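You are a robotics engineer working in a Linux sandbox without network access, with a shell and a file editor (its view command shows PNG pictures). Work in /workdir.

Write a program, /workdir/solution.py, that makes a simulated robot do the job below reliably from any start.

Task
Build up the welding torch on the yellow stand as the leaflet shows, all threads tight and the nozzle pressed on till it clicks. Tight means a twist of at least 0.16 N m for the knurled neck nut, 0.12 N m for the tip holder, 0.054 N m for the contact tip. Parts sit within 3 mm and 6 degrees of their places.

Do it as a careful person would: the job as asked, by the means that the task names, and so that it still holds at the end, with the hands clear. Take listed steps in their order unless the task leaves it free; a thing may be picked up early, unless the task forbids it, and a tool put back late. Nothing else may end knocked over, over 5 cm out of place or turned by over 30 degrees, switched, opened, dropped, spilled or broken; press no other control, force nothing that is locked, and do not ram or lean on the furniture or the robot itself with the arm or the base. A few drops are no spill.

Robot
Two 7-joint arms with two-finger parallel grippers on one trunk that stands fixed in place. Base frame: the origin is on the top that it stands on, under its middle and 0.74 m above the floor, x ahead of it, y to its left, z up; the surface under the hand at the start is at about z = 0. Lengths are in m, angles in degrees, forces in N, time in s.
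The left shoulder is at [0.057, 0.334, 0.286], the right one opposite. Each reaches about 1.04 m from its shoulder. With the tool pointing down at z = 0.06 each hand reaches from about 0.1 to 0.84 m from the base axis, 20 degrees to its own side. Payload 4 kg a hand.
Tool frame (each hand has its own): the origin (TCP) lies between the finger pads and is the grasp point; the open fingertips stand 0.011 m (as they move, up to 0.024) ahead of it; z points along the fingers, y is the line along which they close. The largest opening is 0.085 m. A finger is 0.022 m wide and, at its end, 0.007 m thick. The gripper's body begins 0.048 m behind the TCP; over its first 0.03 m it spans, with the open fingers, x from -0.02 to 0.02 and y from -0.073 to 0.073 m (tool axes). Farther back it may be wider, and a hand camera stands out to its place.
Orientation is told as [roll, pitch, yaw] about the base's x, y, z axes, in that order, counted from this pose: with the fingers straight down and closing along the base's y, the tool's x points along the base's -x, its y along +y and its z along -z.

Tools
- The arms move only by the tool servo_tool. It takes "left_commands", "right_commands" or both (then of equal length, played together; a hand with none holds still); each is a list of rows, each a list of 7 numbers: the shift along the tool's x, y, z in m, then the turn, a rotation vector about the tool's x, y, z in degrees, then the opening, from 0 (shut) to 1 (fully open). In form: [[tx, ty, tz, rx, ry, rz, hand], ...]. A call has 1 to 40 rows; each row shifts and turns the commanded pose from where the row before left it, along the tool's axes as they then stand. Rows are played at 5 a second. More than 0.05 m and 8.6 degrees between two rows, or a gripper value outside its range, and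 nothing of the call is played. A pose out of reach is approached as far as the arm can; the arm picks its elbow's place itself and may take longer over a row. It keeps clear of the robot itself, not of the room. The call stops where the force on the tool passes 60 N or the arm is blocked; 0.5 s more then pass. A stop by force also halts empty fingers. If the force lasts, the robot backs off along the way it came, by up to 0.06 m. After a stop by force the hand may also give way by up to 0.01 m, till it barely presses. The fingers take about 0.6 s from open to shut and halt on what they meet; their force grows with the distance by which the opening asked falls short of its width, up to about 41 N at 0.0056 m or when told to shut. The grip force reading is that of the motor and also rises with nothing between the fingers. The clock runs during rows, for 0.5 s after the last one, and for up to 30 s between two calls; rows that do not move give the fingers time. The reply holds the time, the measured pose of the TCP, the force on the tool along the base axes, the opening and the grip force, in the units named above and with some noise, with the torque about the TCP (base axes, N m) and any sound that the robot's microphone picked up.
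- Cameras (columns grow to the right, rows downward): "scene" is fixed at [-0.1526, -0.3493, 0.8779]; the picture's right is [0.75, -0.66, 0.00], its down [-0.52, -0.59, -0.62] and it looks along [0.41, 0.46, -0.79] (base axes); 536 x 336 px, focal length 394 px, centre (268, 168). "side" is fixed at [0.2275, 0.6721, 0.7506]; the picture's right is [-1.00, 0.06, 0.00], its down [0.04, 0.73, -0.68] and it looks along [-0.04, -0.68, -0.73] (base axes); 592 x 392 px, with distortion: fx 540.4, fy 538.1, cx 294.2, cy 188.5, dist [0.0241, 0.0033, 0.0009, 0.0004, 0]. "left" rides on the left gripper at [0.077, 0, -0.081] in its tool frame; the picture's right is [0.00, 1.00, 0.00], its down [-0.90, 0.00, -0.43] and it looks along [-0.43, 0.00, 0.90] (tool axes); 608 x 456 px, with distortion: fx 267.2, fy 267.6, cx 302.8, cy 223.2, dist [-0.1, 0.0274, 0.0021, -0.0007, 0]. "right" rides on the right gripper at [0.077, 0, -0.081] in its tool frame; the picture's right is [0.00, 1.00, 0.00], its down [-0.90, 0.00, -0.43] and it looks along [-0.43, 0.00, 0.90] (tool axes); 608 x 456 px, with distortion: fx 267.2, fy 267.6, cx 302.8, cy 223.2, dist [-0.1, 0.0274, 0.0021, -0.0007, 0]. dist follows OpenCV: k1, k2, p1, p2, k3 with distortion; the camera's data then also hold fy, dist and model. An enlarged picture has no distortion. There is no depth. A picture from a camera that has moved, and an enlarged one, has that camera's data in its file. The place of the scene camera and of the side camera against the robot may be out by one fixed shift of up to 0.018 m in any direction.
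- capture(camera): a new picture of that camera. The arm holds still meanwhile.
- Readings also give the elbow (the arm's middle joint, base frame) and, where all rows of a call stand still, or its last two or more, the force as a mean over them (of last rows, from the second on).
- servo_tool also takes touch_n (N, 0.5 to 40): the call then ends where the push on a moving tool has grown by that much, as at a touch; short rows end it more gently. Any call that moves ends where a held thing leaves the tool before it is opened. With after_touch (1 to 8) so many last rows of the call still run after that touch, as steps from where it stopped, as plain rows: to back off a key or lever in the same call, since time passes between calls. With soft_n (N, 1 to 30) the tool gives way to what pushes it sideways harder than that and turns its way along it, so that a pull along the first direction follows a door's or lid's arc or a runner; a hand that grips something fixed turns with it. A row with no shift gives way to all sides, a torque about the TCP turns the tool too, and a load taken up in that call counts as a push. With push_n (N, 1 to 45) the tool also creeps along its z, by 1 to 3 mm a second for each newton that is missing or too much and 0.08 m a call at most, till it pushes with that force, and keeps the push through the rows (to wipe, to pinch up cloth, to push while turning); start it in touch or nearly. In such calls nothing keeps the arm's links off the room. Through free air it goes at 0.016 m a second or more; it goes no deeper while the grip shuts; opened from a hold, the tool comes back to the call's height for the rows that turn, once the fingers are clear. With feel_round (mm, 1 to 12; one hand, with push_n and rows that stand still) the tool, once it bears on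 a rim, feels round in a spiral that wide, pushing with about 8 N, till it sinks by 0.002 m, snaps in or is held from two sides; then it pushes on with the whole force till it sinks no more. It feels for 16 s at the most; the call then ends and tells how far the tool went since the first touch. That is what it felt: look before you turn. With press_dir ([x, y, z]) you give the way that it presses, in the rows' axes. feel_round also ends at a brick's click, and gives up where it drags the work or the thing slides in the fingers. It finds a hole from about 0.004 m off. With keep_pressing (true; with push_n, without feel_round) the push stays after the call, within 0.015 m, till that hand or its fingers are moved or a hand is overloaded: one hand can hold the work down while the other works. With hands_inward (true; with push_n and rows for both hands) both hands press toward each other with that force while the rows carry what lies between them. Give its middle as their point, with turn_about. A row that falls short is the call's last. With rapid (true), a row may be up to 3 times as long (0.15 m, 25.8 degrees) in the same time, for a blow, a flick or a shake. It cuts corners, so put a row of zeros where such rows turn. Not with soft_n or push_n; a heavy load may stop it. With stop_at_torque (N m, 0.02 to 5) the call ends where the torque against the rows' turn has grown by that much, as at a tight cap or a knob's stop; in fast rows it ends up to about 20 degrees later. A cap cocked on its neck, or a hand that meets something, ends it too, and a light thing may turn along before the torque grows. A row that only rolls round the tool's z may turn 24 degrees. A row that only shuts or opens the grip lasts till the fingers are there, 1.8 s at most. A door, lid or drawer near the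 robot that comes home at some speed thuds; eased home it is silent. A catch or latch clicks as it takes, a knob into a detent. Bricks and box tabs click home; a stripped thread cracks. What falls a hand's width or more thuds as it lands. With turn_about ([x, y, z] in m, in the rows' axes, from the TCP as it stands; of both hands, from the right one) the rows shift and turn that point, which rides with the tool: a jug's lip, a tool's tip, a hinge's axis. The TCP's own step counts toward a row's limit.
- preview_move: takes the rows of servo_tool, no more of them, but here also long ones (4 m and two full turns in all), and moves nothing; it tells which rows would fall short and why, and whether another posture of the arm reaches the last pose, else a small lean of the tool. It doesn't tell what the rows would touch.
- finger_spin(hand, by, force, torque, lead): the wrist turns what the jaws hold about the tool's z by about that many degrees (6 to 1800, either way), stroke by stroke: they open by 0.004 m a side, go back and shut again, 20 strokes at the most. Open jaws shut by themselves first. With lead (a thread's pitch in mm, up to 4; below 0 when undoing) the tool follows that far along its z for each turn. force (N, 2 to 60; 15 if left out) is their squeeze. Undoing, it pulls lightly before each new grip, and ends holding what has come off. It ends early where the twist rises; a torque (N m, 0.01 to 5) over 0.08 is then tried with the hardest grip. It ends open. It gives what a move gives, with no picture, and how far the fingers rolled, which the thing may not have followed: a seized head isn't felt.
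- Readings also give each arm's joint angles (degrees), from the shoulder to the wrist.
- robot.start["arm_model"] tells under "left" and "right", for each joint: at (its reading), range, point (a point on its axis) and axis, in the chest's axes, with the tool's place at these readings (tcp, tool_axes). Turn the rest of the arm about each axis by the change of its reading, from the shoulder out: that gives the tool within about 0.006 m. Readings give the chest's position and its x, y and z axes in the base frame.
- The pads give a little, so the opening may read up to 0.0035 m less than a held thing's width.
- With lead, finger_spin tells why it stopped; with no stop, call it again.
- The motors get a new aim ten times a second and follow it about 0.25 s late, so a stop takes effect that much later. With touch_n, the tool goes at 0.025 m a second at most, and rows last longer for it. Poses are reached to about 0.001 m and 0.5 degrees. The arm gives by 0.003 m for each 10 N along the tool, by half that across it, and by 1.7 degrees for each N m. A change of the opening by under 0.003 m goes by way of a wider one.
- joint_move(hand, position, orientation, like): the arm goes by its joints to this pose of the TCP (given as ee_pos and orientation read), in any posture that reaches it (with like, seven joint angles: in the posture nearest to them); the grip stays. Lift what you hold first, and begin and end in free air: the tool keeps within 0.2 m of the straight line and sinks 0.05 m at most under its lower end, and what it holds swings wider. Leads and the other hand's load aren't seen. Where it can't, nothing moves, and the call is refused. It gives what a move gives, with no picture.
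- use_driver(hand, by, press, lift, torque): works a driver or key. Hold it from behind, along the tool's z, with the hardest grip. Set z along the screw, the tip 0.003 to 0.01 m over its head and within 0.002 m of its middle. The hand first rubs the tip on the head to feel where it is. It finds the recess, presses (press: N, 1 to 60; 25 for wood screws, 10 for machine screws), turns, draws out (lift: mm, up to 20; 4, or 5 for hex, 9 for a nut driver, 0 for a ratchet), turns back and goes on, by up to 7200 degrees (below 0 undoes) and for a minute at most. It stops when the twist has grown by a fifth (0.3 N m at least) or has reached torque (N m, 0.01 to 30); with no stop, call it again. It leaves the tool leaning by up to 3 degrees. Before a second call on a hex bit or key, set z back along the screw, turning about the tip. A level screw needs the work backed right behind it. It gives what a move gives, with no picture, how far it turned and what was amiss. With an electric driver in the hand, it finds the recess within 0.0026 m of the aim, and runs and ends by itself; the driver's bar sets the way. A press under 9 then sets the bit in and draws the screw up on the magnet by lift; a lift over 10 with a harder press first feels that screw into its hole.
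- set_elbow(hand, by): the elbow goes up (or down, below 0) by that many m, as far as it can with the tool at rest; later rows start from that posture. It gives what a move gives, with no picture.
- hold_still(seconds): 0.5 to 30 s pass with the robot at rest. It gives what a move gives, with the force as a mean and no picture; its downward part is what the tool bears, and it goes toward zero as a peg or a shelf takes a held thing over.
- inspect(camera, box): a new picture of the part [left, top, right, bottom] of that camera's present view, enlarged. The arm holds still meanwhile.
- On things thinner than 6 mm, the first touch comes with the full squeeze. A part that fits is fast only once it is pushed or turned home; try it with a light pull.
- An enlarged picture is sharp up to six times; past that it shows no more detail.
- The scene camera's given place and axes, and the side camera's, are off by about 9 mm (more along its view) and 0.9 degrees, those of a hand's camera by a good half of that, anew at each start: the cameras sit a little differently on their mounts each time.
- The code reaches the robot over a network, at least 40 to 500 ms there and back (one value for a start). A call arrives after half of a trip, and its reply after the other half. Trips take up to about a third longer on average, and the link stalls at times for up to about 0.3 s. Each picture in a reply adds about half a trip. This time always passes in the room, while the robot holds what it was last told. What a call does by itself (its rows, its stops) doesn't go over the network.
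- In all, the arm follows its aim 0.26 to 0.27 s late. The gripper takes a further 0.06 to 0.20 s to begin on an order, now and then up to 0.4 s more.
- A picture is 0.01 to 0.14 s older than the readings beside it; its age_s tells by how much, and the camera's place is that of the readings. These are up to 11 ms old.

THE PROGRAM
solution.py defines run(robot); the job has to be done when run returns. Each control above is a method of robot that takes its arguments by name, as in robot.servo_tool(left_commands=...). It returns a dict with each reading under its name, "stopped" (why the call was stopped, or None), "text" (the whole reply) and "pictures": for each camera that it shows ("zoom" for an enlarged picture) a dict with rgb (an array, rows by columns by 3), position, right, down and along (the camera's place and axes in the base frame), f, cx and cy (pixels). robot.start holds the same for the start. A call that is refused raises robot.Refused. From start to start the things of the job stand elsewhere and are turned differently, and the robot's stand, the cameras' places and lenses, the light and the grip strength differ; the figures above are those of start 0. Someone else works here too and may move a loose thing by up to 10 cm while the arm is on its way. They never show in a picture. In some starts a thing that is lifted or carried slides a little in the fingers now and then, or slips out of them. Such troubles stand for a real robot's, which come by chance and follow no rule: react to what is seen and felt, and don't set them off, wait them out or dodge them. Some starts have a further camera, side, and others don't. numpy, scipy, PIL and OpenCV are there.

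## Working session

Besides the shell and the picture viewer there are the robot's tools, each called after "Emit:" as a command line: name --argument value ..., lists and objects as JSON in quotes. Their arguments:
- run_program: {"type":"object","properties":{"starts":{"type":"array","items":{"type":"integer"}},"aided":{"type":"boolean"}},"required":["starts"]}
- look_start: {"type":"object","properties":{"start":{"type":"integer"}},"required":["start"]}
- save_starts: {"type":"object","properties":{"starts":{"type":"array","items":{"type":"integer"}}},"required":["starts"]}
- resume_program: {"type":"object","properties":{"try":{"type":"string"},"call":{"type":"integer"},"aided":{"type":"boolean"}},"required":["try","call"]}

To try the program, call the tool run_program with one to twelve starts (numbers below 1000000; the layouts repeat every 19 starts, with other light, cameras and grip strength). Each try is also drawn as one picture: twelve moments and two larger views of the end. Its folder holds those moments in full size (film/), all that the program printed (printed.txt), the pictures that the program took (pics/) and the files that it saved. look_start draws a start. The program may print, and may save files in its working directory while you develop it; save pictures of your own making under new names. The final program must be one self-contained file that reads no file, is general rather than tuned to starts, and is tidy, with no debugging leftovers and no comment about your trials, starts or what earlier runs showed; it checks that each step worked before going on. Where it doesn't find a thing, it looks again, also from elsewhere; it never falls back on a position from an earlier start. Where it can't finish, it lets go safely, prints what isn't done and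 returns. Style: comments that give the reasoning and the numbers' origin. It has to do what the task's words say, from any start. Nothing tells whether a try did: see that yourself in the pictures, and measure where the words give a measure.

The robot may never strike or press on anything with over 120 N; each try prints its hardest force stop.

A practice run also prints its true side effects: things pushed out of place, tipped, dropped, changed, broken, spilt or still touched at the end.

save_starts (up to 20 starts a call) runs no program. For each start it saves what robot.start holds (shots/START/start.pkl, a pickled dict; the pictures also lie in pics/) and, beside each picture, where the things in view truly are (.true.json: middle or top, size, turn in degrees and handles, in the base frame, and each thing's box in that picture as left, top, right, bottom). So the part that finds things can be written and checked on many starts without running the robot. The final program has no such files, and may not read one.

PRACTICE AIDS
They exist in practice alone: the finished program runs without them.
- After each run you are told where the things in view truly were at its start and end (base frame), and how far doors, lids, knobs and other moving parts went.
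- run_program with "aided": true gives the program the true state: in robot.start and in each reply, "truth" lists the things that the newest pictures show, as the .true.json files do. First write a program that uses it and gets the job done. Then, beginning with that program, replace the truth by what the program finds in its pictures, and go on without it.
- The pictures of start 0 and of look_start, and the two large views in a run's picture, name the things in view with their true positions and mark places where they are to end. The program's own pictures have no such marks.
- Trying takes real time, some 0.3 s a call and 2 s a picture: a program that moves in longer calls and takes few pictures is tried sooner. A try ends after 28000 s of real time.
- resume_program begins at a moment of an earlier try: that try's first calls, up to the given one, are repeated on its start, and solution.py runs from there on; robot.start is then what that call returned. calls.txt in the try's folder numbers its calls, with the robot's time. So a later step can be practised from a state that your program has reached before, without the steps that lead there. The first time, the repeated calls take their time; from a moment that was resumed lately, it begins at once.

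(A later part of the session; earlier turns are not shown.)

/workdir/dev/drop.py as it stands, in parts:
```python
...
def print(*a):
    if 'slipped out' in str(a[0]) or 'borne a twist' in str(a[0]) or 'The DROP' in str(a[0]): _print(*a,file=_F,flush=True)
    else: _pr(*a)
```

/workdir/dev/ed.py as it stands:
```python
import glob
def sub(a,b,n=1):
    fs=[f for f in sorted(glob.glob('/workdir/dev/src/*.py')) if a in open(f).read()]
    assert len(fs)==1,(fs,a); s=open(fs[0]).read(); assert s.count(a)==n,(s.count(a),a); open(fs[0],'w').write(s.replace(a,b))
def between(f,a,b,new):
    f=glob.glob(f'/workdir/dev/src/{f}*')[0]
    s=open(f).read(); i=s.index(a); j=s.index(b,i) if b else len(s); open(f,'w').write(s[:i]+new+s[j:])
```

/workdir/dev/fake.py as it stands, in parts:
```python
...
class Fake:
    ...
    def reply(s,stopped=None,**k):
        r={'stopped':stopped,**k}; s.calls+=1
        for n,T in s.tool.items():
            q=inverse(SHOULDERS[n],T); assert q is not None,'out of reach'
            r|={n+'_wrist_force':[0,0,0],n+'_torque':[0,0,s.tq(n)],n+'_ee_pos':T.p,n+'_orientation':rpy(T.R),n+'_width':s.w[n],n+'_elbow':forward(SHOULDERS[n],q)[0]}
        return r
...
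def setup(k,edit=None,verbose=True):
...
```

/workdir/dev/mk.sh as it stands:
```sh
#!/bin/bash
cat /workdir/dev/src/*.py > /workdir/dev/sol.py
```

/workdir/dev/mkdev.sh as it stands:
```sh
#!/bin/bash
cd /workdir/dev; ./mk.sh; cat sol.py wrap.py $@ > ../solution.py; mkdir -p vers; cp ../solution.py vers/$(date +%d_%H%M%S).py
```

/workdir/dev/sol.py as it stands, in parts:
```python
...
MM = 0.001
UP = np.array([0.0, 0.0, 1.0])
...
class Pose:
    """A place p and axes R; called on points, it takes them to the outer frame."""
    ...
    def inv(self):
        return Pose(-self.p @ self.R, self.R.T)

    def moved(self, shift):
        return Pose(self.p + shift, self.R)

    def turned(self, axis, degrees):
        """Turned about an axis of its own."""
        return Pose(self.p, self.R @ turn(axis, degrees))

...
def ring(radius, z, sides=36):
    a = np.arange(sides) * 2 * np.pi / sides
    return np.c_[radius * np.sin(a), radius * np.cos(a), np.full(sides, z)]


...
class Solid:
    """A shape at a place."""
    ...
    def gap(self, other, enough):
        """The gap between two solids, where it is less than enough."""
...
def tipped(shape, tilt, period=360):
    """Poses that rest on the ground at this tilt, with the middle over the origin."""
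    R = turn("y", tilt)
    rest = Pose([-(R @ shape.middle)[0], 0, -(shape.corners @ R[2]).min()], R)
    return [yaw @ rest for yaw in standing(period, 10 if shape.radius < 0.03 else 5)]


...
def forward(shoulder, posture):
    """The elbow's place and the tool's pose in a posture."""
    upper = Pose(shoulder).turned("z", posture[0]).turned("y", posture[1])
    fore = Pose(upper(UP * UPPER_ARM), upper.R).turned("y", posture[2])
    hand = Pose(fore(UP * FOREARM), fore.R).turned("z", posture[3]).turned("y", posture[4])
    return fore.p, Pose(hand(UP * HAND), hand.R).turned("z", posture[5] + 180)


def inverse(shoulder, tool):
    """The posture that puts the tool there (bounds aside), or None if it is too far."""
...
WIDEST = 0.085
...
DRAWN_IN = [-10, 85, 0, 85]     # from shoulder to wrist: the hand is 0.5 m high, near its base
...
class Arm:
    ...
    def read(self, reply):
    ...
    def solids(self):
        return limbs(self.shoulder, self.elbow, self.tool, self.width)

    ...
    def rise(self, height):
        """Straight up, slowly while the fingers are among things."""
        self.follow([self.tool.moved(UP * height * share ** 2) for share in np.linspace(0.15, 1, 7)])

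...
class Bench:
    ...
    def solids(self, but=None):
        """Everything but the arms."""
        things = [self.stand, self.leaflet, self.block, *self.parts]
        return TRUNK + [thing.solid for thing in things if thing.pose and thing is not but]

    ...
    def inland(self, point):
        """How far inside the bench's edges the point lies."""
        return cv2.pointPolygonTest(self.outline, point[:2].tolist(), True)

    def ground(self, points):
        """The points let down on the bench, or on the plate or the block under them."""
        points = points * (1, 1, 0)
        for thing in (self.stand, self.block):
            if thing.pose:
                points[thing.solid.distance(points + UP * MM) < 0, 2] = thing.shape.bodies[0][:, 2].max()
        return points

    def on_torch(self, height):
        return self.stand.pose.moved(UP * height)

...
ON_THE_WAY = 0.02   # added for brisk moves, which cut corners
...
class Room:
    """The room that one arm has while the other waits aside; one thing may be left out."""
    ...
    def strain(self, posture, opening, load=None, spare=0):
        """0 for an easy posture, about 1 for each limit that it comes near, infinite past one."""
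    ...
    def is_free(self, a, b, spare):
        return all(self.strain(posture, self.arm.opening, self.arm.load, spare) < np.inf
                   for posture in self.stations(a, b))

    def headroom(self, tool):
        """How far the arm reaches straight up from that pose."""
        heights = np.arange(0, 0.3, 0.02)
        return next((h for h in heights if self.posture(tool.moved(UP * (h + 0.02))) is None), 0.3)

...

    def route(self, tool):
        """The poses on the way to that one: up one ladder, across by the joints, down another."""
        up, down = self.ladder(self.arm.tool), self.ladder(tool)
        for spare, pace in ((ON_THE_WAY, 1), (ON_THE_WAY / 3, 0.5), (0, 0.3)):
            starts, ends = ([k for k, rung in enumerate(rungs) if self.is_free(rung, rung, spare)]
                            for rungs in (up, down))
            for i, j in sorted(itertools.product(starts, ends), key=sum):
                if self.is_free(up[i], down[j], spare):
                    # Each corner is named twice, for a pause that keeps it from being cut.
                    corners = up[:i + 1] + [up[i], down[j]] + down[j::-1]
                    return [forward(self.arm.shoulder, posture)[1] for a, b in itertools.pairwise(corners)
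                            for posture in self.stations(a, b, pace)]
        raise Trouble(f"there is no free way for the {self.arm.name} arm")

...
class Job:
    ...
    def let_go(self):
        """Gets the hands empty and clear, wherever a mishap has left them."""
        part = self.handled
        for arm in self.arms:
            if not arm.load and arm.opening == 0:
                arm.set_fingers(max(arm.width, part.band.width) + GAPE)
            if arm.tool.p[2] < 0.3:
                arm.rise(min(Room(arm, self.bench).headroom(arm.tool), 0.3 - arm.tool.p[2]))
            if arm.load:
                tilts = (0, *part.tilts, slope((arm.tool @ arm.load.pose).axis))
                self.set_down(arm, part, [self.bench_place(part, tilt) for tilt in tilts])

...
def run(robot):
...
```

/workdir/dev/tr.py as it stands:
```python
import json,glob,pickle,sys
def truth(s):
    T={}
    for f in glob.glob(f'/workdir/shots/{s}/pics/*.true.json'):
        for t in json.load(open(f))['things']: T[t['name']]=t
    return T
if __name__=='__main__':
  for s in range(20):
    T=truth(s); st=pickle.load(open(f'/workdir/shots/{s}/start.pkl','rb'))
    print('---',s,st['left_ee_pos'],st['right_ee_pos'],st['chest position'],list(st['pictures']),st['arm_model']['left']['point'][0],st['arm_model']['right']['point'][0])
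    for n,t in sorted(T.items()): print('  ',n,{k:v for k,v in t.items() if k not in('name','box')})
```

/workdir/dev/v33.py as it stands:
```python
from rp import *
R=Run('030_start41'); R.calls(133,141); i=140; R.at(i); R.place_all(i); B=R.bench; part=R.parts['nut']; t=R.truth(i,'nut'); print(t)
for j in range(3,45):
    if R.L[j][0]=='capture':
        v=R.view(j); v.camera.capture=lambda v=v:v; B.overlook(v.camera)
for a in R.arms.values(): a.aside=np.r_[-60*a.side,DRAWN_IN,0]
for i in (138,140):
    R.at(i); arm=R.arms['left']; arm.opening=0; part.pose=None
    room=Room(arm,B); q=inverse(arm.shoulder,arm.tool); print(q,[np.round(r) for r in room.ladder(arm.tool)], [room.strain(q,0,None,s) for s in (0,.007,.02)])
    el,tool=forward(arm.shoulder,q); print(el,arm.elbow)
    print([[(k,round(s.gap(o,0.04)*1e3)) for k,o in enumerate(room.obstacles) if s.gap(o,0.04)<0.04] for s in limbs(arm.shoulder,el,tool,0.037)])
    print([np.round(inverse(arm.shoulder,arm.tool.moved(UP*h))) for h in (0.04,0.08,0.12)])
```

```bash
cd /workdir/dev; export OMP_NUM_THREADS=1 OPENBLAS_NUM_THREADS=1; cat > e9.py <<'E'
from ed import *
between('70','    def headroom','    def route','''    def headroom(self):
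        """How far straight up from where it is, and within its reach, the arm has the most room."""
        arm, heights = self.arm, np.arange(0, max(0.3 - self.arm.tool.p[2], MM), 0.02)
        postures = itertools.takewhile(lambda posture: posture is not None,
                                       (self.posture(arm.tool.moved(UP * height)) for height in heights))
        strains = [min(self.strain(posture, arm.opening, arm.load), 99) - height
                   for posture, height in zip(postures, heights)]
        return heights[np.argmin(strains or [0])]

    def ladder(self, tool):
        """Ever freer postures over that pose: up as far as it goes, then drawn in."""
        rungs = [inverse(self.arm.shoulder, tool)]
        while len(rungs) < 9 and self.posture(tool := tool.moved(UP * 0.04)) is not None:
            # Only where the way straight up is barred does it slant, toward the most room.
            if not self.is_free(rungs[-1], self.posture(tool), 0):
                tool = min((tool.moved(shift) for shift in ring(0.025, 0, 8)),
                           key=lambda each: self.strain(self.posture(each), self.arm.opening, self.arm.load))
                if self.posture(tool) is None or not self.is_free(rungs[-1], self.posture(tool), 0):
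                    break
            rungs.append(self.posture(tool))
        drawn_in = np.r_[rungs[-1][0], DRAWN_IN, rungs[-1][5]]
        for posture in np.linspace(rungs[-1], drawn_in, 5)[1:]:
            if not self.is_free(rungs[-1], posture, ON_THE_WAY / 4):
                break
            rungs.append(posture)
        return rungs

''')
sub('''            if arm.tool.p[2] < 0.3:
                arm.rise(min(Room(arm, self.bench).headroom(arm.tool), 0.3 - arm.tool.p[2]))
''','''            if height := Room(arm, self.bench).headroom():
                arm.rise(height)
''')
E
python e9.py; ./mk.sh; cat >> v33.py <<'E'
    arm.load=Solid(part.shape,Pose((0,0,0.02))); print('headroom',room.headroom(),len(room.route(forward(arm.shoulder,arm.lookout)[1])))
E
python v33.py | tail -10 | grep -v "^\[\[" | cut -c1-700
```

```text
{'centre': [0.126, -0.144, 0.284], 'yaw': 156.0, 'tilt': 90, 'foot_top_z': [0.258, 0.31]}
[-94.2886  41.836   93.4845  22.1025  51.804    2.7496] [array([-94.,  42.,  93.,  22.,  52.,   3.]), array([-94.,  38.,  92.,  21.,  57.,   5.]), array([-95.,  32.,  94.,  20.,  60.,   6.]), array([-95.,  29.,  91.,  19.,  66.,   9.]), array([-95.,  27.,  87.,  18.,  72.,  11.]), array([-95.,  25.,  82.,  18.,  79.,  13.]), array([-95.,  20.,  82.,  17.,  83.,  14.]), array([-95.,  19.,  76.,  17.,  90.,  16.]), array([-95.,  19.,  69.,  17.,  97.,  19.]), array([-95.,  12.,  73.,  13.,  94.,  19.]), array([-95.,   5.,  77.,   9.,  91.,  19.]), array([-95.,  -3.,  81.,   4.,  88.,  19.]), array([-95., -10.,  85.,   0.,  85.,  19.])] [np.float64(0.8934752318684436), inf, inf]
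[0.039  0.0501 0.5993] [0.1674 0.0336 0.5679]
[array([-94.,  38.,  92.,  21.,  57.,   5.]), array([-94.,  35.,  89.,  19.,  63.,   8.]), array([-94.,  32.,  86.,  19.,  68.,  10.])]
headroom 0.0 37
[-94.0754  27.3693  74.4096  17.3351  83.4463  15.0282] [array([-94.,  27.,  74.,  17.,  83.,  15.])] [inf, inf, inf]
[0.0463 0.137  0.6595] [0.1512 0.1155 0.6364]
[array([-94.,  27.,  68.,  17.,  90.,  17.]), array([-94.,  26.,  61.,  17.,  97.,  19.]), array([-94.,  27.,  53.,  18., 104.,  22.])]Traceback (most recent call last):
  File "/workdir/dev/v33.py", line 13, in <module>
    arm.load=Solid(part.shape,Pose((0,0,0.02))); print('headroom',room.headroom(),len(room.route(forward(arm.shoulder,arm.lookout)[1])))
                                                                                      ~~~~~~~~~~^^^^^^^^^^^^^^^^^^^^^^^^^^^^^^^^^^^^^^
  File "/workdir/dev/sol.py", line 1338, in route
    raise Trouble(f"there is no free way for the {self.arm.name} arm")
sol.Trouble: there is no free way for the left arm
```

```bash
cd /workdir/dev; export OMP_NUM_THREADS=1 OPENBLAS_NUM_THREADS=1; cat > e10.py <<'E'
from ed import *
between('70','    def headroom','    def ladder','''    def headroom(self):
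        """How far straight up the tool best goes from where it is; 0.1 m is worth one near limit."""
        arm, costs = self.arm, {}
        for height in np.arange(0, 0.3 - arm.tool.p[2], 0.02):
            posture = self.posture(arm.tool.moved(UP * height))
            if posture is None and height:
                break
            costs[height] = min(self.strain(posture, arm.opening, arm.load), 99) - 10 * height
        return min(costs, key=costs.get, default=0)

''')
E
python e10.py; ./mk.sh
cat > f6.py <<'E'
"""random fallen parts in the kinematic stand-in: does the planning always find a way?"""
from fake import *
import io,contextlib
sol.ATTEMPTS=3
seed0,n=int(sys.argv[1]),int(sys.argv[2])
for seed in range(seed0,seed0+n):
    rng=np.random.default_rng(seed); k=seed%19
    if k==9: continue
    F=setup(k); t=time.time(); _m=Job.mount; notes=[]
    def mount(self,part):
        S=F.true['stand'].p; P=F.true[part.name].p; B=self.bench
        for _ in range(200):
            spot=(S+(P-S)*rng.random()+rng.normal(0,0.04,3))*(1,1,0); tilt=rng.choice([0,*part.tilts[:2 if 'nut' in part.name or 'insul' in part.name else 1]])
            pose=(Pose().turned('z',rng.random()*360)@tipped(part.shape,tilt,1)[0]).turned('z',rng.random()*360*bool(part.plug)).moved(B.ground(spot[None])[0])
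            if all(s.gap(Solid(part.shape,pose.moved(UP*MM)),0.01)>0 for s in B.solids(but=part)) and B.inland(spot)>0.02: break
        F.true[part.name]=part.pose=pose; buf=io.StringIO()
        try:
            with contextlib.redirect_stdout(buf): _m(self,part)
            ok=True
        except Trouble as e: ok=False
        if not ok or '\n' in buf.getvalue():
            print(seed,'L',k,part.name,'OK' if ok else 'FAIL',tilt,'rel stand',F.true['stand'].inv()(pose(part.shape.middle)).round(3),'gaps',[(j,round(g*1e3)) for j,s in enumerate(B.solids(but=part)) if (g:=s.gap(Solid(part.shape,pose),0.04))<0.04],' '.join(buf.getvalue().split())[:170],flush=True)
        if not ok:
            F.held.clear(); F.true[part.name]=part.pose=B.on_torch(part.seat)
            for a in self.arms: a.load=None; a.opening=WIDEST; F.w[a.name]=WIDEST; F.tool[a.name]=forward(a.shoulder,a.aside)[1]
            for a in self.arms: a.read(F.reply())
        notes.append(ok)
    Job.mount=mount; Job.fasten=lambda s,p:F.true.__setitem__(p.name,s.bench.on_torch(p.seat)) or setattr(p,'pose',F.true[p.name])
    sol.print=lambda *a: None if a[0].endswith(('is on.','N m.','up.')) else print('\n  ',*a,end=' ')
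    sol.run(F); Job.mount=_m; print(f'done {seed} {sum(notes)}/{len(notes)} {time.time()-t:.0f}s',flush=True)
E
(python fake.py 0 2 > /tmp/a.txt 2>&1; timeout 480 python -W ignore f6.py 100 19 >> /tmp/a.txt 2>&1 ) & (timeout 560 python -W ignore f6.py 0 19 > /tmp/b.txt 2>&1); wait; cat /tmp/a.txt /tmp/b.txt
```

```text
## 0 [neck l 10 z80 8s] [nut l 30 z27 6s] <l -20 arc 285 4s> [insulator r 0 z30 1s] [holder l 0 z41 1s] <r -10 arc 300 0s> [diffuser r 0 z28 0s] [tip l -20 z45 2s] <r 0 arc 285 0s> [nozzle r 10 z30 6s] 
   The torch is built up. lssrllllrrrr2222222222222222222 sim 832 calls 232 pics 74 cpu 34
## 2 [neck r 10 z80 6s] [nut r -30 z27 7s] <r -30 arc 270 4s> [insulator r -10 z30 1s] [holder r 0 z39 1s] <r -10 arc 300 1s> [diffuser r 10 z30 2s] [tip r -20 z45 5s] <r 0 arc 270 0s> [nozzle r 10 z30 18s] 
   The torch is built up. lssrlrrrr222222222222222222 sim 714 calls 210 pics 65 cpu 47
done 100 7/7 34s
done 101 7/7 28s
done 102 7/7 46s
103 L 8 gas diffuser FAIL 90 rel stand [-0.04  -0.016  0.019] gaps [(3, 0)] [diffuser NONE 31s] [diffuser NONE 30s] The gas diffuser: no hand can get at it. [diffuser NONE 32s] [diffuser NONE 31s] The gas diffuser: no hand can get at it. [diffuse
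done 103 6/7 235s
done 0 7/7 38s
done 1 7/7 36s
done 2 7/7 36s
done 3 7/7 28s
done 4 7/7 36s
done 5 7/7 72s
done 6 7/7 82s
done 7 7/7 40s
```

```bash
cd /workdir/dev; export OMP_NUM_THREADS=1 OPENBLAS_NUM_THREADS=1; ./mkdev.sh; mkdir -p /tmp/bg; cp sol.py fake.py f6.py u.py tr.py /tmp/bg/; cd /tmp/bg; (nohup nice timeout 3600 python -W ignore f6.py 8 45 > /tmp/f6a.txt 2>&1 &)
```

```text
(no output)
```

Emit:
run_program --starts '[106,108,109,110,111,112,113,117]' --aided true

```text
start 106: the program ran to its end; ended at 938 s after 340 calls; force stops 0; side effects: none; picture: runs/032_start106/film.png
truly, at the start (base frame, m): torch neck middle [0.839, -0.009, 0.065], turned -33.0 degrees; insulator middle [0.239, -0.037, 0.007], turned 95.0 degrees; gas diffuser middle [0.387, 0.034, 0.007], turned 24.0 degrees; knurled neck nut middle [0.745, -0.116, 0.01], turned 22.0 degrees; tip holder middle [0.358, -0.076, 0.014], turned 127.0 degrees; contact tip middle [0.633, -0.064, 0.016], turned -2.0 degrees; gas nozzle middle [0.074, -0.07, 0.034], turned -21.0 degrees; leaflet middle [0.457, 0.193, 0.133], turned 2.0 degrees
truly, at the end (base frame, m): torch neck middle [0.54, -0.11, 0.138], turned -2.0 degrees; insulator middle [0.54, -0.11, 0.179], turned -101.0 degrees; gas diffuser middle [0.54, -0.11, 0.205], turned 63.0 degrees; knurled neck nut middle [0.54, -0.11, 0.098], turned 44.0 degrees; tip holder middle [0.54, -0.11, 0.2], turned 128.0 degrees; contact tip middle [0.54, -0.11, 0.224], turned -97.0 degrees; gas nozzle middle [0.54, -0.109, 0.208], turned 152.0 degrees; leaflet middle [0.457, 0.193, 0.133], turned 2.0 degrees
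The knurled neck nut has borne a twist of 0.19 N m.
The tip holder has borne a twist of 0.19 N m.
The contact tip: it slipped out of the fingers.
The contact tip has borne a twist of 0.08 N m.
The torch is built up.
real 1321 cpu 72 sim 937.6 calls 341

start 108: the program ran to its end; ended at 931 s after 316 calls; force stops 0; side effects: none; picture: runs/032_start108/film.png
truly, at the start (base frame, m): torch neck middle [0.722, -0.056, 0.065], turned 11.0 degrees; insulator middle [0.259, -0.119, 0.007], turned -32.0 degrees; gas diffuser middle [0.293, -0.004, 0.007], turned -17.0 degrees; knurled neck nut middle [0.172, -0.165, 0.01], turned -135.0 degrees; tip holder middle [0.539, -0.27, 0.014], turned 104.0 degrees; contact tip middle [0.825, -0.078, 0.016], turned -102.0 degrees; gas nozzle middle [0.211, -0.25, 0.034], turned -21.0 degrees; leaflet middle [0.531, 0.192, 0.133], turned 11.0 degrees; nylon block middle [0.693, -0.062, 0.012], turned 11.0 degrees
truly, at the end (base frame, m): torch neck middle [0.44, -0.11, 0.138], turned -2.0 degrees; insulator middle [0.44, -0.11, 0.179], turned 70.0 degrees; gas diffuser middle [0.44, -0.11, 0.205], turned -6.0 degrees; knurled neck nut middle [0.44, -0.11, 0.098], turned -171.0 degrees; tip holder middle [0.44, -0.11, 0.2], turned 40.0 degrees; contact tip middle [0.44, -0.11, 0.224], turned -53.0 degrees; gas nozzle middle [0.441, -0.11, 0.208], turned -137.0 degrees; leaflet middle [0.531, 0.192, 0.133], turned 11.0 degrees
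The knurled neck nut has borne a twist of 0.20 N m.
The tip holder has borne a twist of 0.17 N m.
The contact tip has borne a twist of 0.10 N m.
The torch is built up.
real 1325 cpu 70 sim 930.8 calls 317

start 109: the program ran to its end; ended at 961 s after 335 calls; force stops 0; side effects: none; picture: runs/032_start109/film.png
truly, at the start (base frame, m): torch neck middle [0.885, -0.151, 0.065], turned 22.0 degrees; insulator middle [0.399, -0.139, 0.007], turned -7.0 degrees; gas diffuser middle [0.573, -0.015, 0.007], turned 73.0 degrees; knurled neck nut middle [0.736, -0.087, 0.01], turned -160.0 degrees; tip holder middle [0.44, -0.064, 0.014], turned -161.0 degrees; contact tip middle [0.864, -0.201, 0.016], turned 38.0 degrees; gas nozzle middle [0.267, -0.173, 0.034], turned 93.0 degrees; leaflet middle [0.532, 0.238, 0.133], turned 5.0 degrees
truly, at the end (base frame, m): torch neck middle [0.54, -0.11, 0.138], turned -2.0 degrees; insulator middle [0.54, -0.11, 0.179], turned 14.0 degrees; gas diffuser middle [0.54, -0.109, 0.205], turned 132.0 degrees; knurled neck nut middle [0.54, -0.11, 0.098], turned -13.0 degrees; tip holder middle [0.54, -0.11, 0.2], turned -124.0 degrees; contact tip middle [0.54, -0.11, 0.224], turned 69.0 degrees; gas nozzle middle [0.539, -0.11, 0.208], turned 105.0 degrees; leaflet middle [0.532, 0.238, 0.133], turned 5.0 degrees
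The knurled neck nut has borne a twist of 0.23 N m.
The tip holder has borne a twist of 0.16 N m.
The contact tip has borne a twist of 0.09 N m.
The torch is built up.
real 1423 cpu 84 sim 960.6 calls 336

start 110: the program ran to its end; ended at 1037 s after 395 calls; force stops 0; side effects: none; picture: runs/032_start110/film.png
truly, at the start (base frame, m): torch neck middle [0.315, -0.315, 0.065], turned -71.0 degrees; insulator middle [0.211, 0.27, 0.007], turned 123.0 degrees; gas diffuser middle [0.154, 0.138, 0.007], turned 79.0 degrees; knurled neck nut middle [0.228, 0.117, 0.01], turned 38.0 degrees; tip holder middle [0.213, 0.055, 0.014], turned 68.0 degrees; contact tip middle [0.114, -0.167, 0.016], turned -55.0 degrees; gas nozzle middle [0.239, 0.335, 0.034], turned 14.0 degrees; leaflet middle [0.523, -0.013, 0.133], turned -78.0 degrees; nylon block middle [0.305, -0.287, 0.012], turned -71.0 degrees
truly, at the end (base frame, m): torch neck middle [0.19, -0.04, 0.138], turned 88.0 degrees; insulator middle [0.19, -0.041, 0.179], turned 166.0 degrees; gas diffuser middle [0.19, -0.04, 0.205], turned 21.0 degrees; knurled neck nut middle [0.19, -0.04, 0.098], turned -53.0 degrees; contact tip middle [0.19, -0.04, 0.224], turned 112.0 degrees; gas nozzle middle [0.19, -0.04, 0.208], turned 9.0 degrees
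The knurled neck nut has borne a twist of 0.22 N m.
The tip holder has borne a twist of 0.18 N m.
The contact tip has borne a twist of 0.10 N m.
The torch is built up.
real 1561 cpu 86 sim 1037.4 calls 396

start 111: the program ran to its end; ended at 940 s after 337 calls; force stops 0; side effects: none; picture: runs/032_start111/film.png
truly, at the start (base frame, m): torch neck middle [0.291, -0.529, 0.065], turned -106.0 degrees; insulator middle [0.086, 0.1, 0.007], turned 55.0 degrees; gas diffuser middle [0.254, 0.162, 0.007], turned 42.0 degrees; knurled neck nut middle [0.316, 0.138, 0.01], turned 145.0 degrees; tip holder middle [0.271, -0.296, 0.014], turned -58.0 degrees; contact tip middle [0.2, -0.345, 0.016], turned 160.0 degrees; gas nozzle middle [0.281, -0.031, 0.034], turned -81.0 degrees; leaflet middle [0.5, -0.126, 0.133], turned -100.0 degrees; nylon block middle [0.3, -0.5, 0.012], turned -106.0 degrees
truly, at the end (base frame, m): torch neck middle [0.24, -0.14, 0.138], turned -92.0 degrees; insulator middle [0.24, -0.14, 0.179], turned -158.0 degrees; gas diffuser middle [0.24, -0.14, 0.205], turned 170.0 degrees; knurled neck nut middle [0.24, -0.14, 0.098], turned 107.0 degrees; tip holder middle [0.24, -0.14, 0.2], turned -94.0 degrees; contact tip middle [0.24, -0.14, 0.224], turned 61.0 degrees; gas nozzle middle [0.24, -0.139, 0.208], turned 5.0 degrees
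The knurled neck nut has borne a twist of 0.24 N m.
The tip holder has borne a twist of 0.18 N m.
The contact tip has borne a twist of 0.09 N m.
The torch is built up.
real 1342 cpu 92 sim 940.4 calls 338

start 112: the program ran to its end; ended at 851 s after 354 calls; force stops 0; side effects: none; picture: runs/032_start112/film.png
truly, at the start (base frame, m): torch neck middle [0.334, 0.268, 0.065], turned 153.0 degrees; insulator middle [0.553, 0.203, 0.007], turned -50.0 degrees; gas diffuser middle [0.665, 0.313, 0.007], turned -169.0 degrees; knurled neck nut middle [0.824, 0.159, 0.01], turned -19.0 degrees; tip holder middle [0.4, 0.105, 0.014], turned 132.0 degrees; contact tip middle [0.417, 0.043, 0.016], turned -86.0 degrees; gas nozzle middle [0.7, 0.066, 0.034], turned 85.0 degrees; nylon block middle [0.361, 0.255, 0.012], turned 153.0 degrees; leaflet middle [0.663, -0.145, 0.133], turned 177.0 degrees
truly, at the end (base frame, m): torch neck middle [0.56, 0.11, 0.138], turned 178.0 degrees; insulator middle [0.56, 0.11, 0.179], turned -60.0 degrees; gas diffuser middle [0.56, 0.11, 0.205], turned 170.0 degrees; knurled neck nut middle [0.56, 0.11, 0.098], turned -85.0 degrees; tip holder middle [0.56, 0.11, 0.2], turned 119.0 degrees; contact tip middle [0.56, 0.11, 0.224], turned -92.0 degrees; gas nozzle middle [0.561, 0.11, 0.208], turned -87.0 degrees
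The knurled neck nut has borne a twist of 0.22 N m.
The tip holder has borne a twist of 0.17 N m.
The contact tip has borne a twist of 0.10 N m.
The torch is built up.
real 1366 cpu 79 sim 850.5 calls 355

start 113: the program ran to its end; ended at 277 s after 101 calls; force stops 0; side effects: ts neck is still touched; picture: runs/032_start113/film.png
truly, at the start (base frame, m): torch neck middle [0.885, -0.194, 0.065], turned 6.0 degrees; insulator middle [0.308, -0.204, 0.007], turned -165.0 degrees; gas diffuser middle [0.105, -0.097, 0.007], turned 23.0 degrees; knurled neck nut middle [0.67, -0.009, 0.01], turned 75.0 degrees; tip holder middle [0.63, -0.085, 0.014], turned -78.0 degrees; contact tip middle [0.918, -0.027, 0.016], turned 124.0 degrees; gas nozzle middle [0.339, -0.111, 0.034], turned -90.0 degrees; leaflet middle [0.65, 0.163, 0.133], turned 9.0 degrees
truly, at the end (base frame, m): torch neck middle [0.758, -0.081, 0.145], turned -74.0 degrees; insulator middle [0.308, -0.204, 0.007], turned -165.0 degrees; gas diffuser middle [0.105, -0.097, 0.007], turned 23.0 degrees; knurled neck nut middle [0.67, -0.009, 0.01], turned 75.0 degrees; tip holder middle [0.63, -0.085, 0.014], turned -78.0 degrees; contact tip middle [0.918, -0.027, 0.016], turned 124.0 degrees; gas nozzle middle [0.339, -0.111, 0.034], turned -90.0 degrees; nylon block middle [0.855, -0.197, 0.012], turned 6.0 degrees; leaflet middle [0.65, 0.163, 0.133], turned 9.0 degrees
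The torch neck: it slipped out of the fingers.
The torch neck: there is no free way for the right arm.
The torch neck: there is no place to set the torch neck down.
The torch neck: there is no place to set the torch neck down.
The torch neck: there is no place to set the torch neck down.
The torch neck: there is no place to set the torch neck down.
The torch neck: there is no place to set the torch neck down.
The torch neck: there is no place to set the torch neck down.
The torch neck: there is no place to set the torch neck down.
The torch neck: there is no place to set the torch neck down.
Giving up: the torch neck will not go on. Not done: torch neck, knurled neck nut, insulator, tip holder, gas diffuser, contact tip, gas nozzle
The hands are not clear: there is no place to set the torch neck down.
real 478 cpu 102 sim 276.4 calls 102

start 117: the program ran to its end; ended at 980 s after 363 calls; force stops 0; side effects: none; picture: runs/032_start117/film.png
truly, at the start (base frame, m): torch neck middle [0.299, -0.461, 0.065], turned -68.0 degrees; insulator middle [0.289, 0.156, 0.007], turned 153.0 degrees; gas diffuser middle [0.049, 0.178, 0.007], turned 74.0 degrees; knurled neck nut middle [0.066, -0.173, 0.01], turned -143.0 degrees; tip holder middle [0.279, 0.016, 0.014], turned -80.0 degrees; contact tip middle [0.255, -0.542, 0.016], turned 131.0 degrees; gas nozzle middle [0.357, -0.044, 0.034], turned 57.0 degrees; leaflet middle [0.544, -0.239, 0.133], turned -106.0 degrees; nylon block middle [0.287, -0.433, 0.012], turned -68.0 degrees
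truly, at the end (base frame, m): torch neck middle [0.19, -0.14, 0.138], turned 88.0 degrees; insulator middle [0.19, -0.14, 0.179], turned 42.0 degrees; gas diffuser middle [0.19, -0.14, 0.205], turned 61.0 degrees; knurled neck nut middle [0.19, -0.14, 0.098], turned 160.0 degrees; tip holder middle [0.19, -0.14, 0.2], turned -107.0 degrees; contact tip middle [0.19, -0.14, 0.224], turned 173.0 degrees; gas nozzle middle [0.19, -0.141, 0.208], turned -36.0 degrees
The knurled neck nut has borne a twist of 0.20 N m.
The tip holder has borne a twist of 0.16 N m.
The contact tip has borne a twist of 0.09 N m.
The gas nozzle: it slipped out of the fingers.
The torch is built up.
real 1360 cpu 82 sim 980.3 calls 364
```

```bash
cd /workdir; ls; ls dev dev/src; wc -l dev/src/*; ls runs | tail -12; cat runs/032_start113/printed.txt | head -40
```

```text
dev
pics
runs
shots
solution.py
start0
dev:
a.py
drop.py
e.py
e1.py
e10.py
e2.py
e3.py
e4.py
e5.py
e6.py
e7.py
e8.py
e9.py
ed.py
f1.txt
f2.txt
f5.py
f6.py
f9.txt
fake.py
k0.py
lib0.py
m.png
m2.png
m_scene.png
m_side.png
meas.py
meas2.py
meas3.py
mk.sh
mkdev.sh
mkres.py
mont.py
o1.txt
o2.txt
old
only_survey.py
p1.py
p2.py
p3.py
prof
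res.py
rp.py
s1.py
s2.py
s3.py
s5.py
s6.py
s7.py
sc.py
sol.py
src
src_bak_1630
src_bak_1800
src_bak_1945
src_bak_2115
src_bak_2300
stand2.pkl
stand2b.pkl
stands.json
t1.py
t10.py
t11.py
t12.py
t13.py
t2.py
t3.py
t4.py
t5.py
t6.py
t7.py
t8.py
t9.py
tr.py
u.py
v1.py
v10.py
v11.py
v12.py
v13.py
v14.py
v15.py
v16.py
v17.py
v18.py
v19.py
v2.py
v20.py
v21.py
v22.py
v23.py
v24.py
v25.py
v26.py
v27.py
v28.py
v29.py
v3.py
v30.py
v31.py
v32.py
v33.py
v4.py
v5.py
v6.py
v7.py
v8.py
v9.py
vers
w.py
wrap.py
x1.py
x2.py
zs.py

dev/src:
00_head.py
10_geom.py
20_things.py
30_view.py
40_body.py
50_arm.py
60_bench.py
70_plan.py
80_job.py
    30 dev/src/00_head.py
   204 dev/src/10_geom.py
   172 dev/src/20_things.py
   290 dev/src/30_view.py
    82 dev/src/40_body.py
   130 dev/src/50_arm.py
   269 dev/src/60_bench.py
   294 dev/src/70_plan.py
   636 dev/src/80_job.py
  2107 total
030_start53
030_start54
030_start55
031_start54
032_start106
032_start108
032_start109
032_start110
032_start111
032_start112
032_start113
032_start117
The torch neck: it slipped out of the fingers.
The torch neck: there is no free way for the right arm.
The torch neck: there is no place to set the torch neck down.
The torch neck: there is no place to set the torch neck down.
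The torch neck: there is no place to set the torch neck down.
The torch neck: there is no place to set the torch neck down.
The torch neck: there is no place to set the torch neck down.
The torch neck: there is no place to set the torch neck down.
The torch neck: there is no place to set the torch neck down.
The torch neck: there is no place to set the torch neck down.
Giving up: the torch neck will not go on. Not done: torch neck, knurled neck nut, insulator, tip holder, gas diffuser, contact tip, gas nozzle
The hands are not clear: there is no place to set the torch neck down.
real 478 cpu 102 sim 276.4 calls 102
```

```bash
cd /workdir; cut -c1-200 runs/032_start113/log.txt | head -150
```

```text
 #9 t19 reco leaflet ri OK s0.93 sh0.59 c0.87 alt0.00 [0.6534 0.1747 0.1307] tilt0.3 err [ 3.4 11.7 -2.3] T0 1.3s
 #10 t19 reco stand le OK s0.75 sh1.00 c0.66 alt0.00 [ 0.5349 -0.1059  0.0475] tilt0.2  1.1s
CAL [ 0.54   -0.1099  0.    ] -0.07 
    left [ 4.6 -6.9 -2.8] [ 0.   -0.47  0.21] 
    right [ 0.4  2.4 14.7] [0.03 0.1  0.01] 
    scene [-9.1 18.5 -2.9] [ 1.11  0.05 -0.1 ] 
    side [-2.4 32.4  4.3] [ 0.81 -0.67 -0.48]
 #41 t89 reco leaflet ri OK s0.93 sh0.58 c0.87 alt0.00 [0.6537 0.1623 0.1325] tilt0.0 err [ 3.7 -0.7 -0.5] T0 1.2s
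 #42 t89 reco block sc OK s0.83 sh0.91 c0.74 alt0.00 [ 0.8591 -0.199   0.012 ] tilt0.0 err [ 4.1 -2.   0. ] T0 0.3s
 #43 t89 reco neck sc OK s0.76 sh0.92 c0.56 alt0.45 [ 0.8893 -0.1958  0.065 ] tilt0.0 err [ 4.3 -1.8  0. ] T0 1.2s
 #44 t89 reco nozzle le OK s0.94 sh1.00 c0.81 alt0.47 [ 0.3391 -0.1105  0.0335] tilt0.0 err [ 0.1  0.5 -0.5] T0 0.9s
 #45 t89 reco nut sc OK s0.76 sh1.00 c0.81 alt0.56 [ 0.671  -0.0079  0.0095] tilt0.0 err [ 1.   1.1 -0.5] T0 0.6s
 #46 t89 reco insulator ri OK s0.74 sh1.00 c0.79 alt0.64 [ 0.3089 -0.2029  0.007 ] tilt0.0 err [0.9 1.1 0. ] T0 0.5s
 #47 t89 reco holder ri OK s0.75 sh1.00 c0.80 alt0.45 [ 0.6326 -0.0853  0.014 ] tilt0.0 err [ 2.6 -0.3  0. ] T0 0.7s
 #48 t89 reco diffuser ri NO s0.08 sh1.00 c0.00 alt0.00 [ 0.2696 -0.4106  0.007 ] tilt0.0 err [ 164.6 -313.6    0. ] T0 0.3s
 #49 t89 reco diffuser ri NO s0.25 sh1.00 c0.03 alt0.00 [ 0.2718 -0.4065  0.0095] tilt90.0 err [ 166.8 -309.5    2.5] T0 0.3s
 #50 t89 reco diffuser le OK s0.74 sh1.00 c0.53 alt0.41 [ 0.1045 -0.0973  0.007 ] tilt0.0 err [-0.5 -0.3  0. ] T0 0.3s
 #51 t89 reco tip sc OK s0.87 sh1.00 c0.83 alt0.63 [ 0.922  -0.0271  0.016 ] tilt0.0 err [ 4.  -0.1  0. ] T0 0.4s
PLAN torch neck right lean 30 [ 0.8845 -0.1963  0.0807] q [10. 66. 44. -4. 40.  7.]
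 #53 t110 reco block ri OK s0.90 sh1.00 c0.94 alt0.00 [ 0.8546 -0.1964  0.012 ] tilt0.0 err [-0.4  0.6  0. ] T0 0.1s
 #54 t110 reco neck ri OK s0.65 sh1.00 c0.72 alt0.23 [ 0.8848 -0.1936  0.065 ] tilt0.0 err [-0.2  0.4  0. ] T0 0.7s
   #59 t128 servo r [0.5987, -0.1061, 0.2322] F [-0.2, 0.6, 0.0] T [-0.09, 0.03, -0.04] w 0.0 heard: thud row 16: the held thing left the tool
The torch neck: it slipped out of the fingers.
 #63 t132 meas neck le NO s0.63 sh0.38 c1.00 alt0.00 [ 0.5413 -0.1091  0.1342] tilt1.4 err [-217.7  -20.1  124.2] T92 2.9s
 #66 t140 meas neck ri NO s0.82 sh0.34 c1.00 alt0.00 [ 0.5395 -0.1104  0.1373] tilt0.8 err [-219.5  -21.4  127.3] T92 3.3s
 #68 t140 meas neck ri NO s0.41 sh0.54 c0.82 alt0.00 [ 0.5426 -0.0982  0.1455] tilt13.8 err [-216.4   -9.2  135.5] T92 3.1s
 #76 t153 reco block sc OK s0.85 sh0.91 c0.79 alt0.00 [ 0.859 -0.199  0.012] tilt0.0 err [ 4. -2.  0.] T0 0.3s
 #77 t153 reco neck sc NO s0.07 sh1.00 c0.00 alt0.00 [ 0.8803 -0.2073  0.079 ] tilt0.0 err [ 121.3 -118.3   69. ] T92 1.2s
 #78 t153 reco neck ri OK s0.72 sh1.00 c0.71 alt0.32 [ 0.7612 -0.0914  0.0097] tilt92.0 err [ 2.2 -2.4 -0.3] T92 2.9s
 #80 t165 reco block ri OK s0.83 sh1.00 c0.87 alt0.00 [ 0.8554 -0.1982  0.012 ] tilt0.0 err [ 0.4 -1.2  0. ] T0 0.1s
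 #81 t165 reco neck ri OK s0.69 sh1.00 c0.63 alt0.34 [ 0.7589 -0.0885  0.0097] tilt92.0 err [-0.1  0.5 -0.3] T92 1.1s
PLAN torch neck NONE
 #83 t194 reco block ri OK s0.82 sh1.00 c0.86 alt0.00 [ 0.8557 -0.1982  0.012 ] tilt0.0 err [ 0.7 -1.2  0. ] T0 0.1s
 #84 t194 reco neck ri OK s0.68 sh1.00 c0.64 alt0.34 [ 0.759  -0.0885  0.0097] tilt92.0 err [-0.   0.5 -0.3] T92 1.0s
PLAN torch neck NONE
   #87 t232 servo r [0.7609, -0.0867, 0.0419] F [0.9, -0.3, 0.7] T [-0.04, -0.02, -0.01] w 0.0001 row 8: TOUCH
 #92 t244 reco block ri OK s0.77 sh1.00 c0.86 alt0.00 [ 0.8556 -0.1986  0.012 ] tilt0.0 err [ 0.6 -1.6  0. ] T0 0.1s
 #93 t244 reco neck ri OK s0.63 sh1.00 c0.63 alt0.34 [ 0.7574 -0.08    0.0097] tilt92.0 err [ 0.4 -0.  -0.3] T92 0.9s
PLAN torch neck right lean 100 [ 0.7518 -0.0832  0.0289] q [18. 69. 40.  5. 63.  1.]
 #95 t261 reco block ri OK s0.79 sh1.00 c0.86 alt0.00 [ 0.8556 -0.1987  0.012 ] tilt0.0 err [ 0.6 -1.7  0. ] T0 0.1s
 #96 t261 reco nut ri OK s0.67 sh1.00 c0.34 alt0.37 [ 0.6698 -0.0079  0.0095] tilt0.0 err [-0.2  1.1 -0.5] T0 0.3s
 #97 t261 reco neck ri OK s0.65 sh1.00 c0.62 alt0.29 [ 0.7575 -0.0803  0.0097] tilt92.0 err [ 0.5 -0.3 -0.3] T92 1.1s
The torch neck: there is no free way for the right arm.
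The torch neck: there is no place to set the torch neck down.
The torch neck: there is no place to set the torch neck down.
The torch neck: there is no place to set the torch neck down.
The torch neck: there is no place to set the torch neck down.
The torch neck: there is no place to set the torch neck down.
The torch neck: there is no place to set the torch neck down.
The torch neck: there is no place to set the torch neck down.
The torch neck: there is no place to set the torch neck down.
Giving up: the torch neck will not go on. Not done: torch neck, knurled neck nut, insulator, tip holder, gas diffuser, contact tip, gas nozzle
The hands are not clear: there is no place to set the torch neck down.
real 478 cpu 102 sim 276.4 calls 102
```

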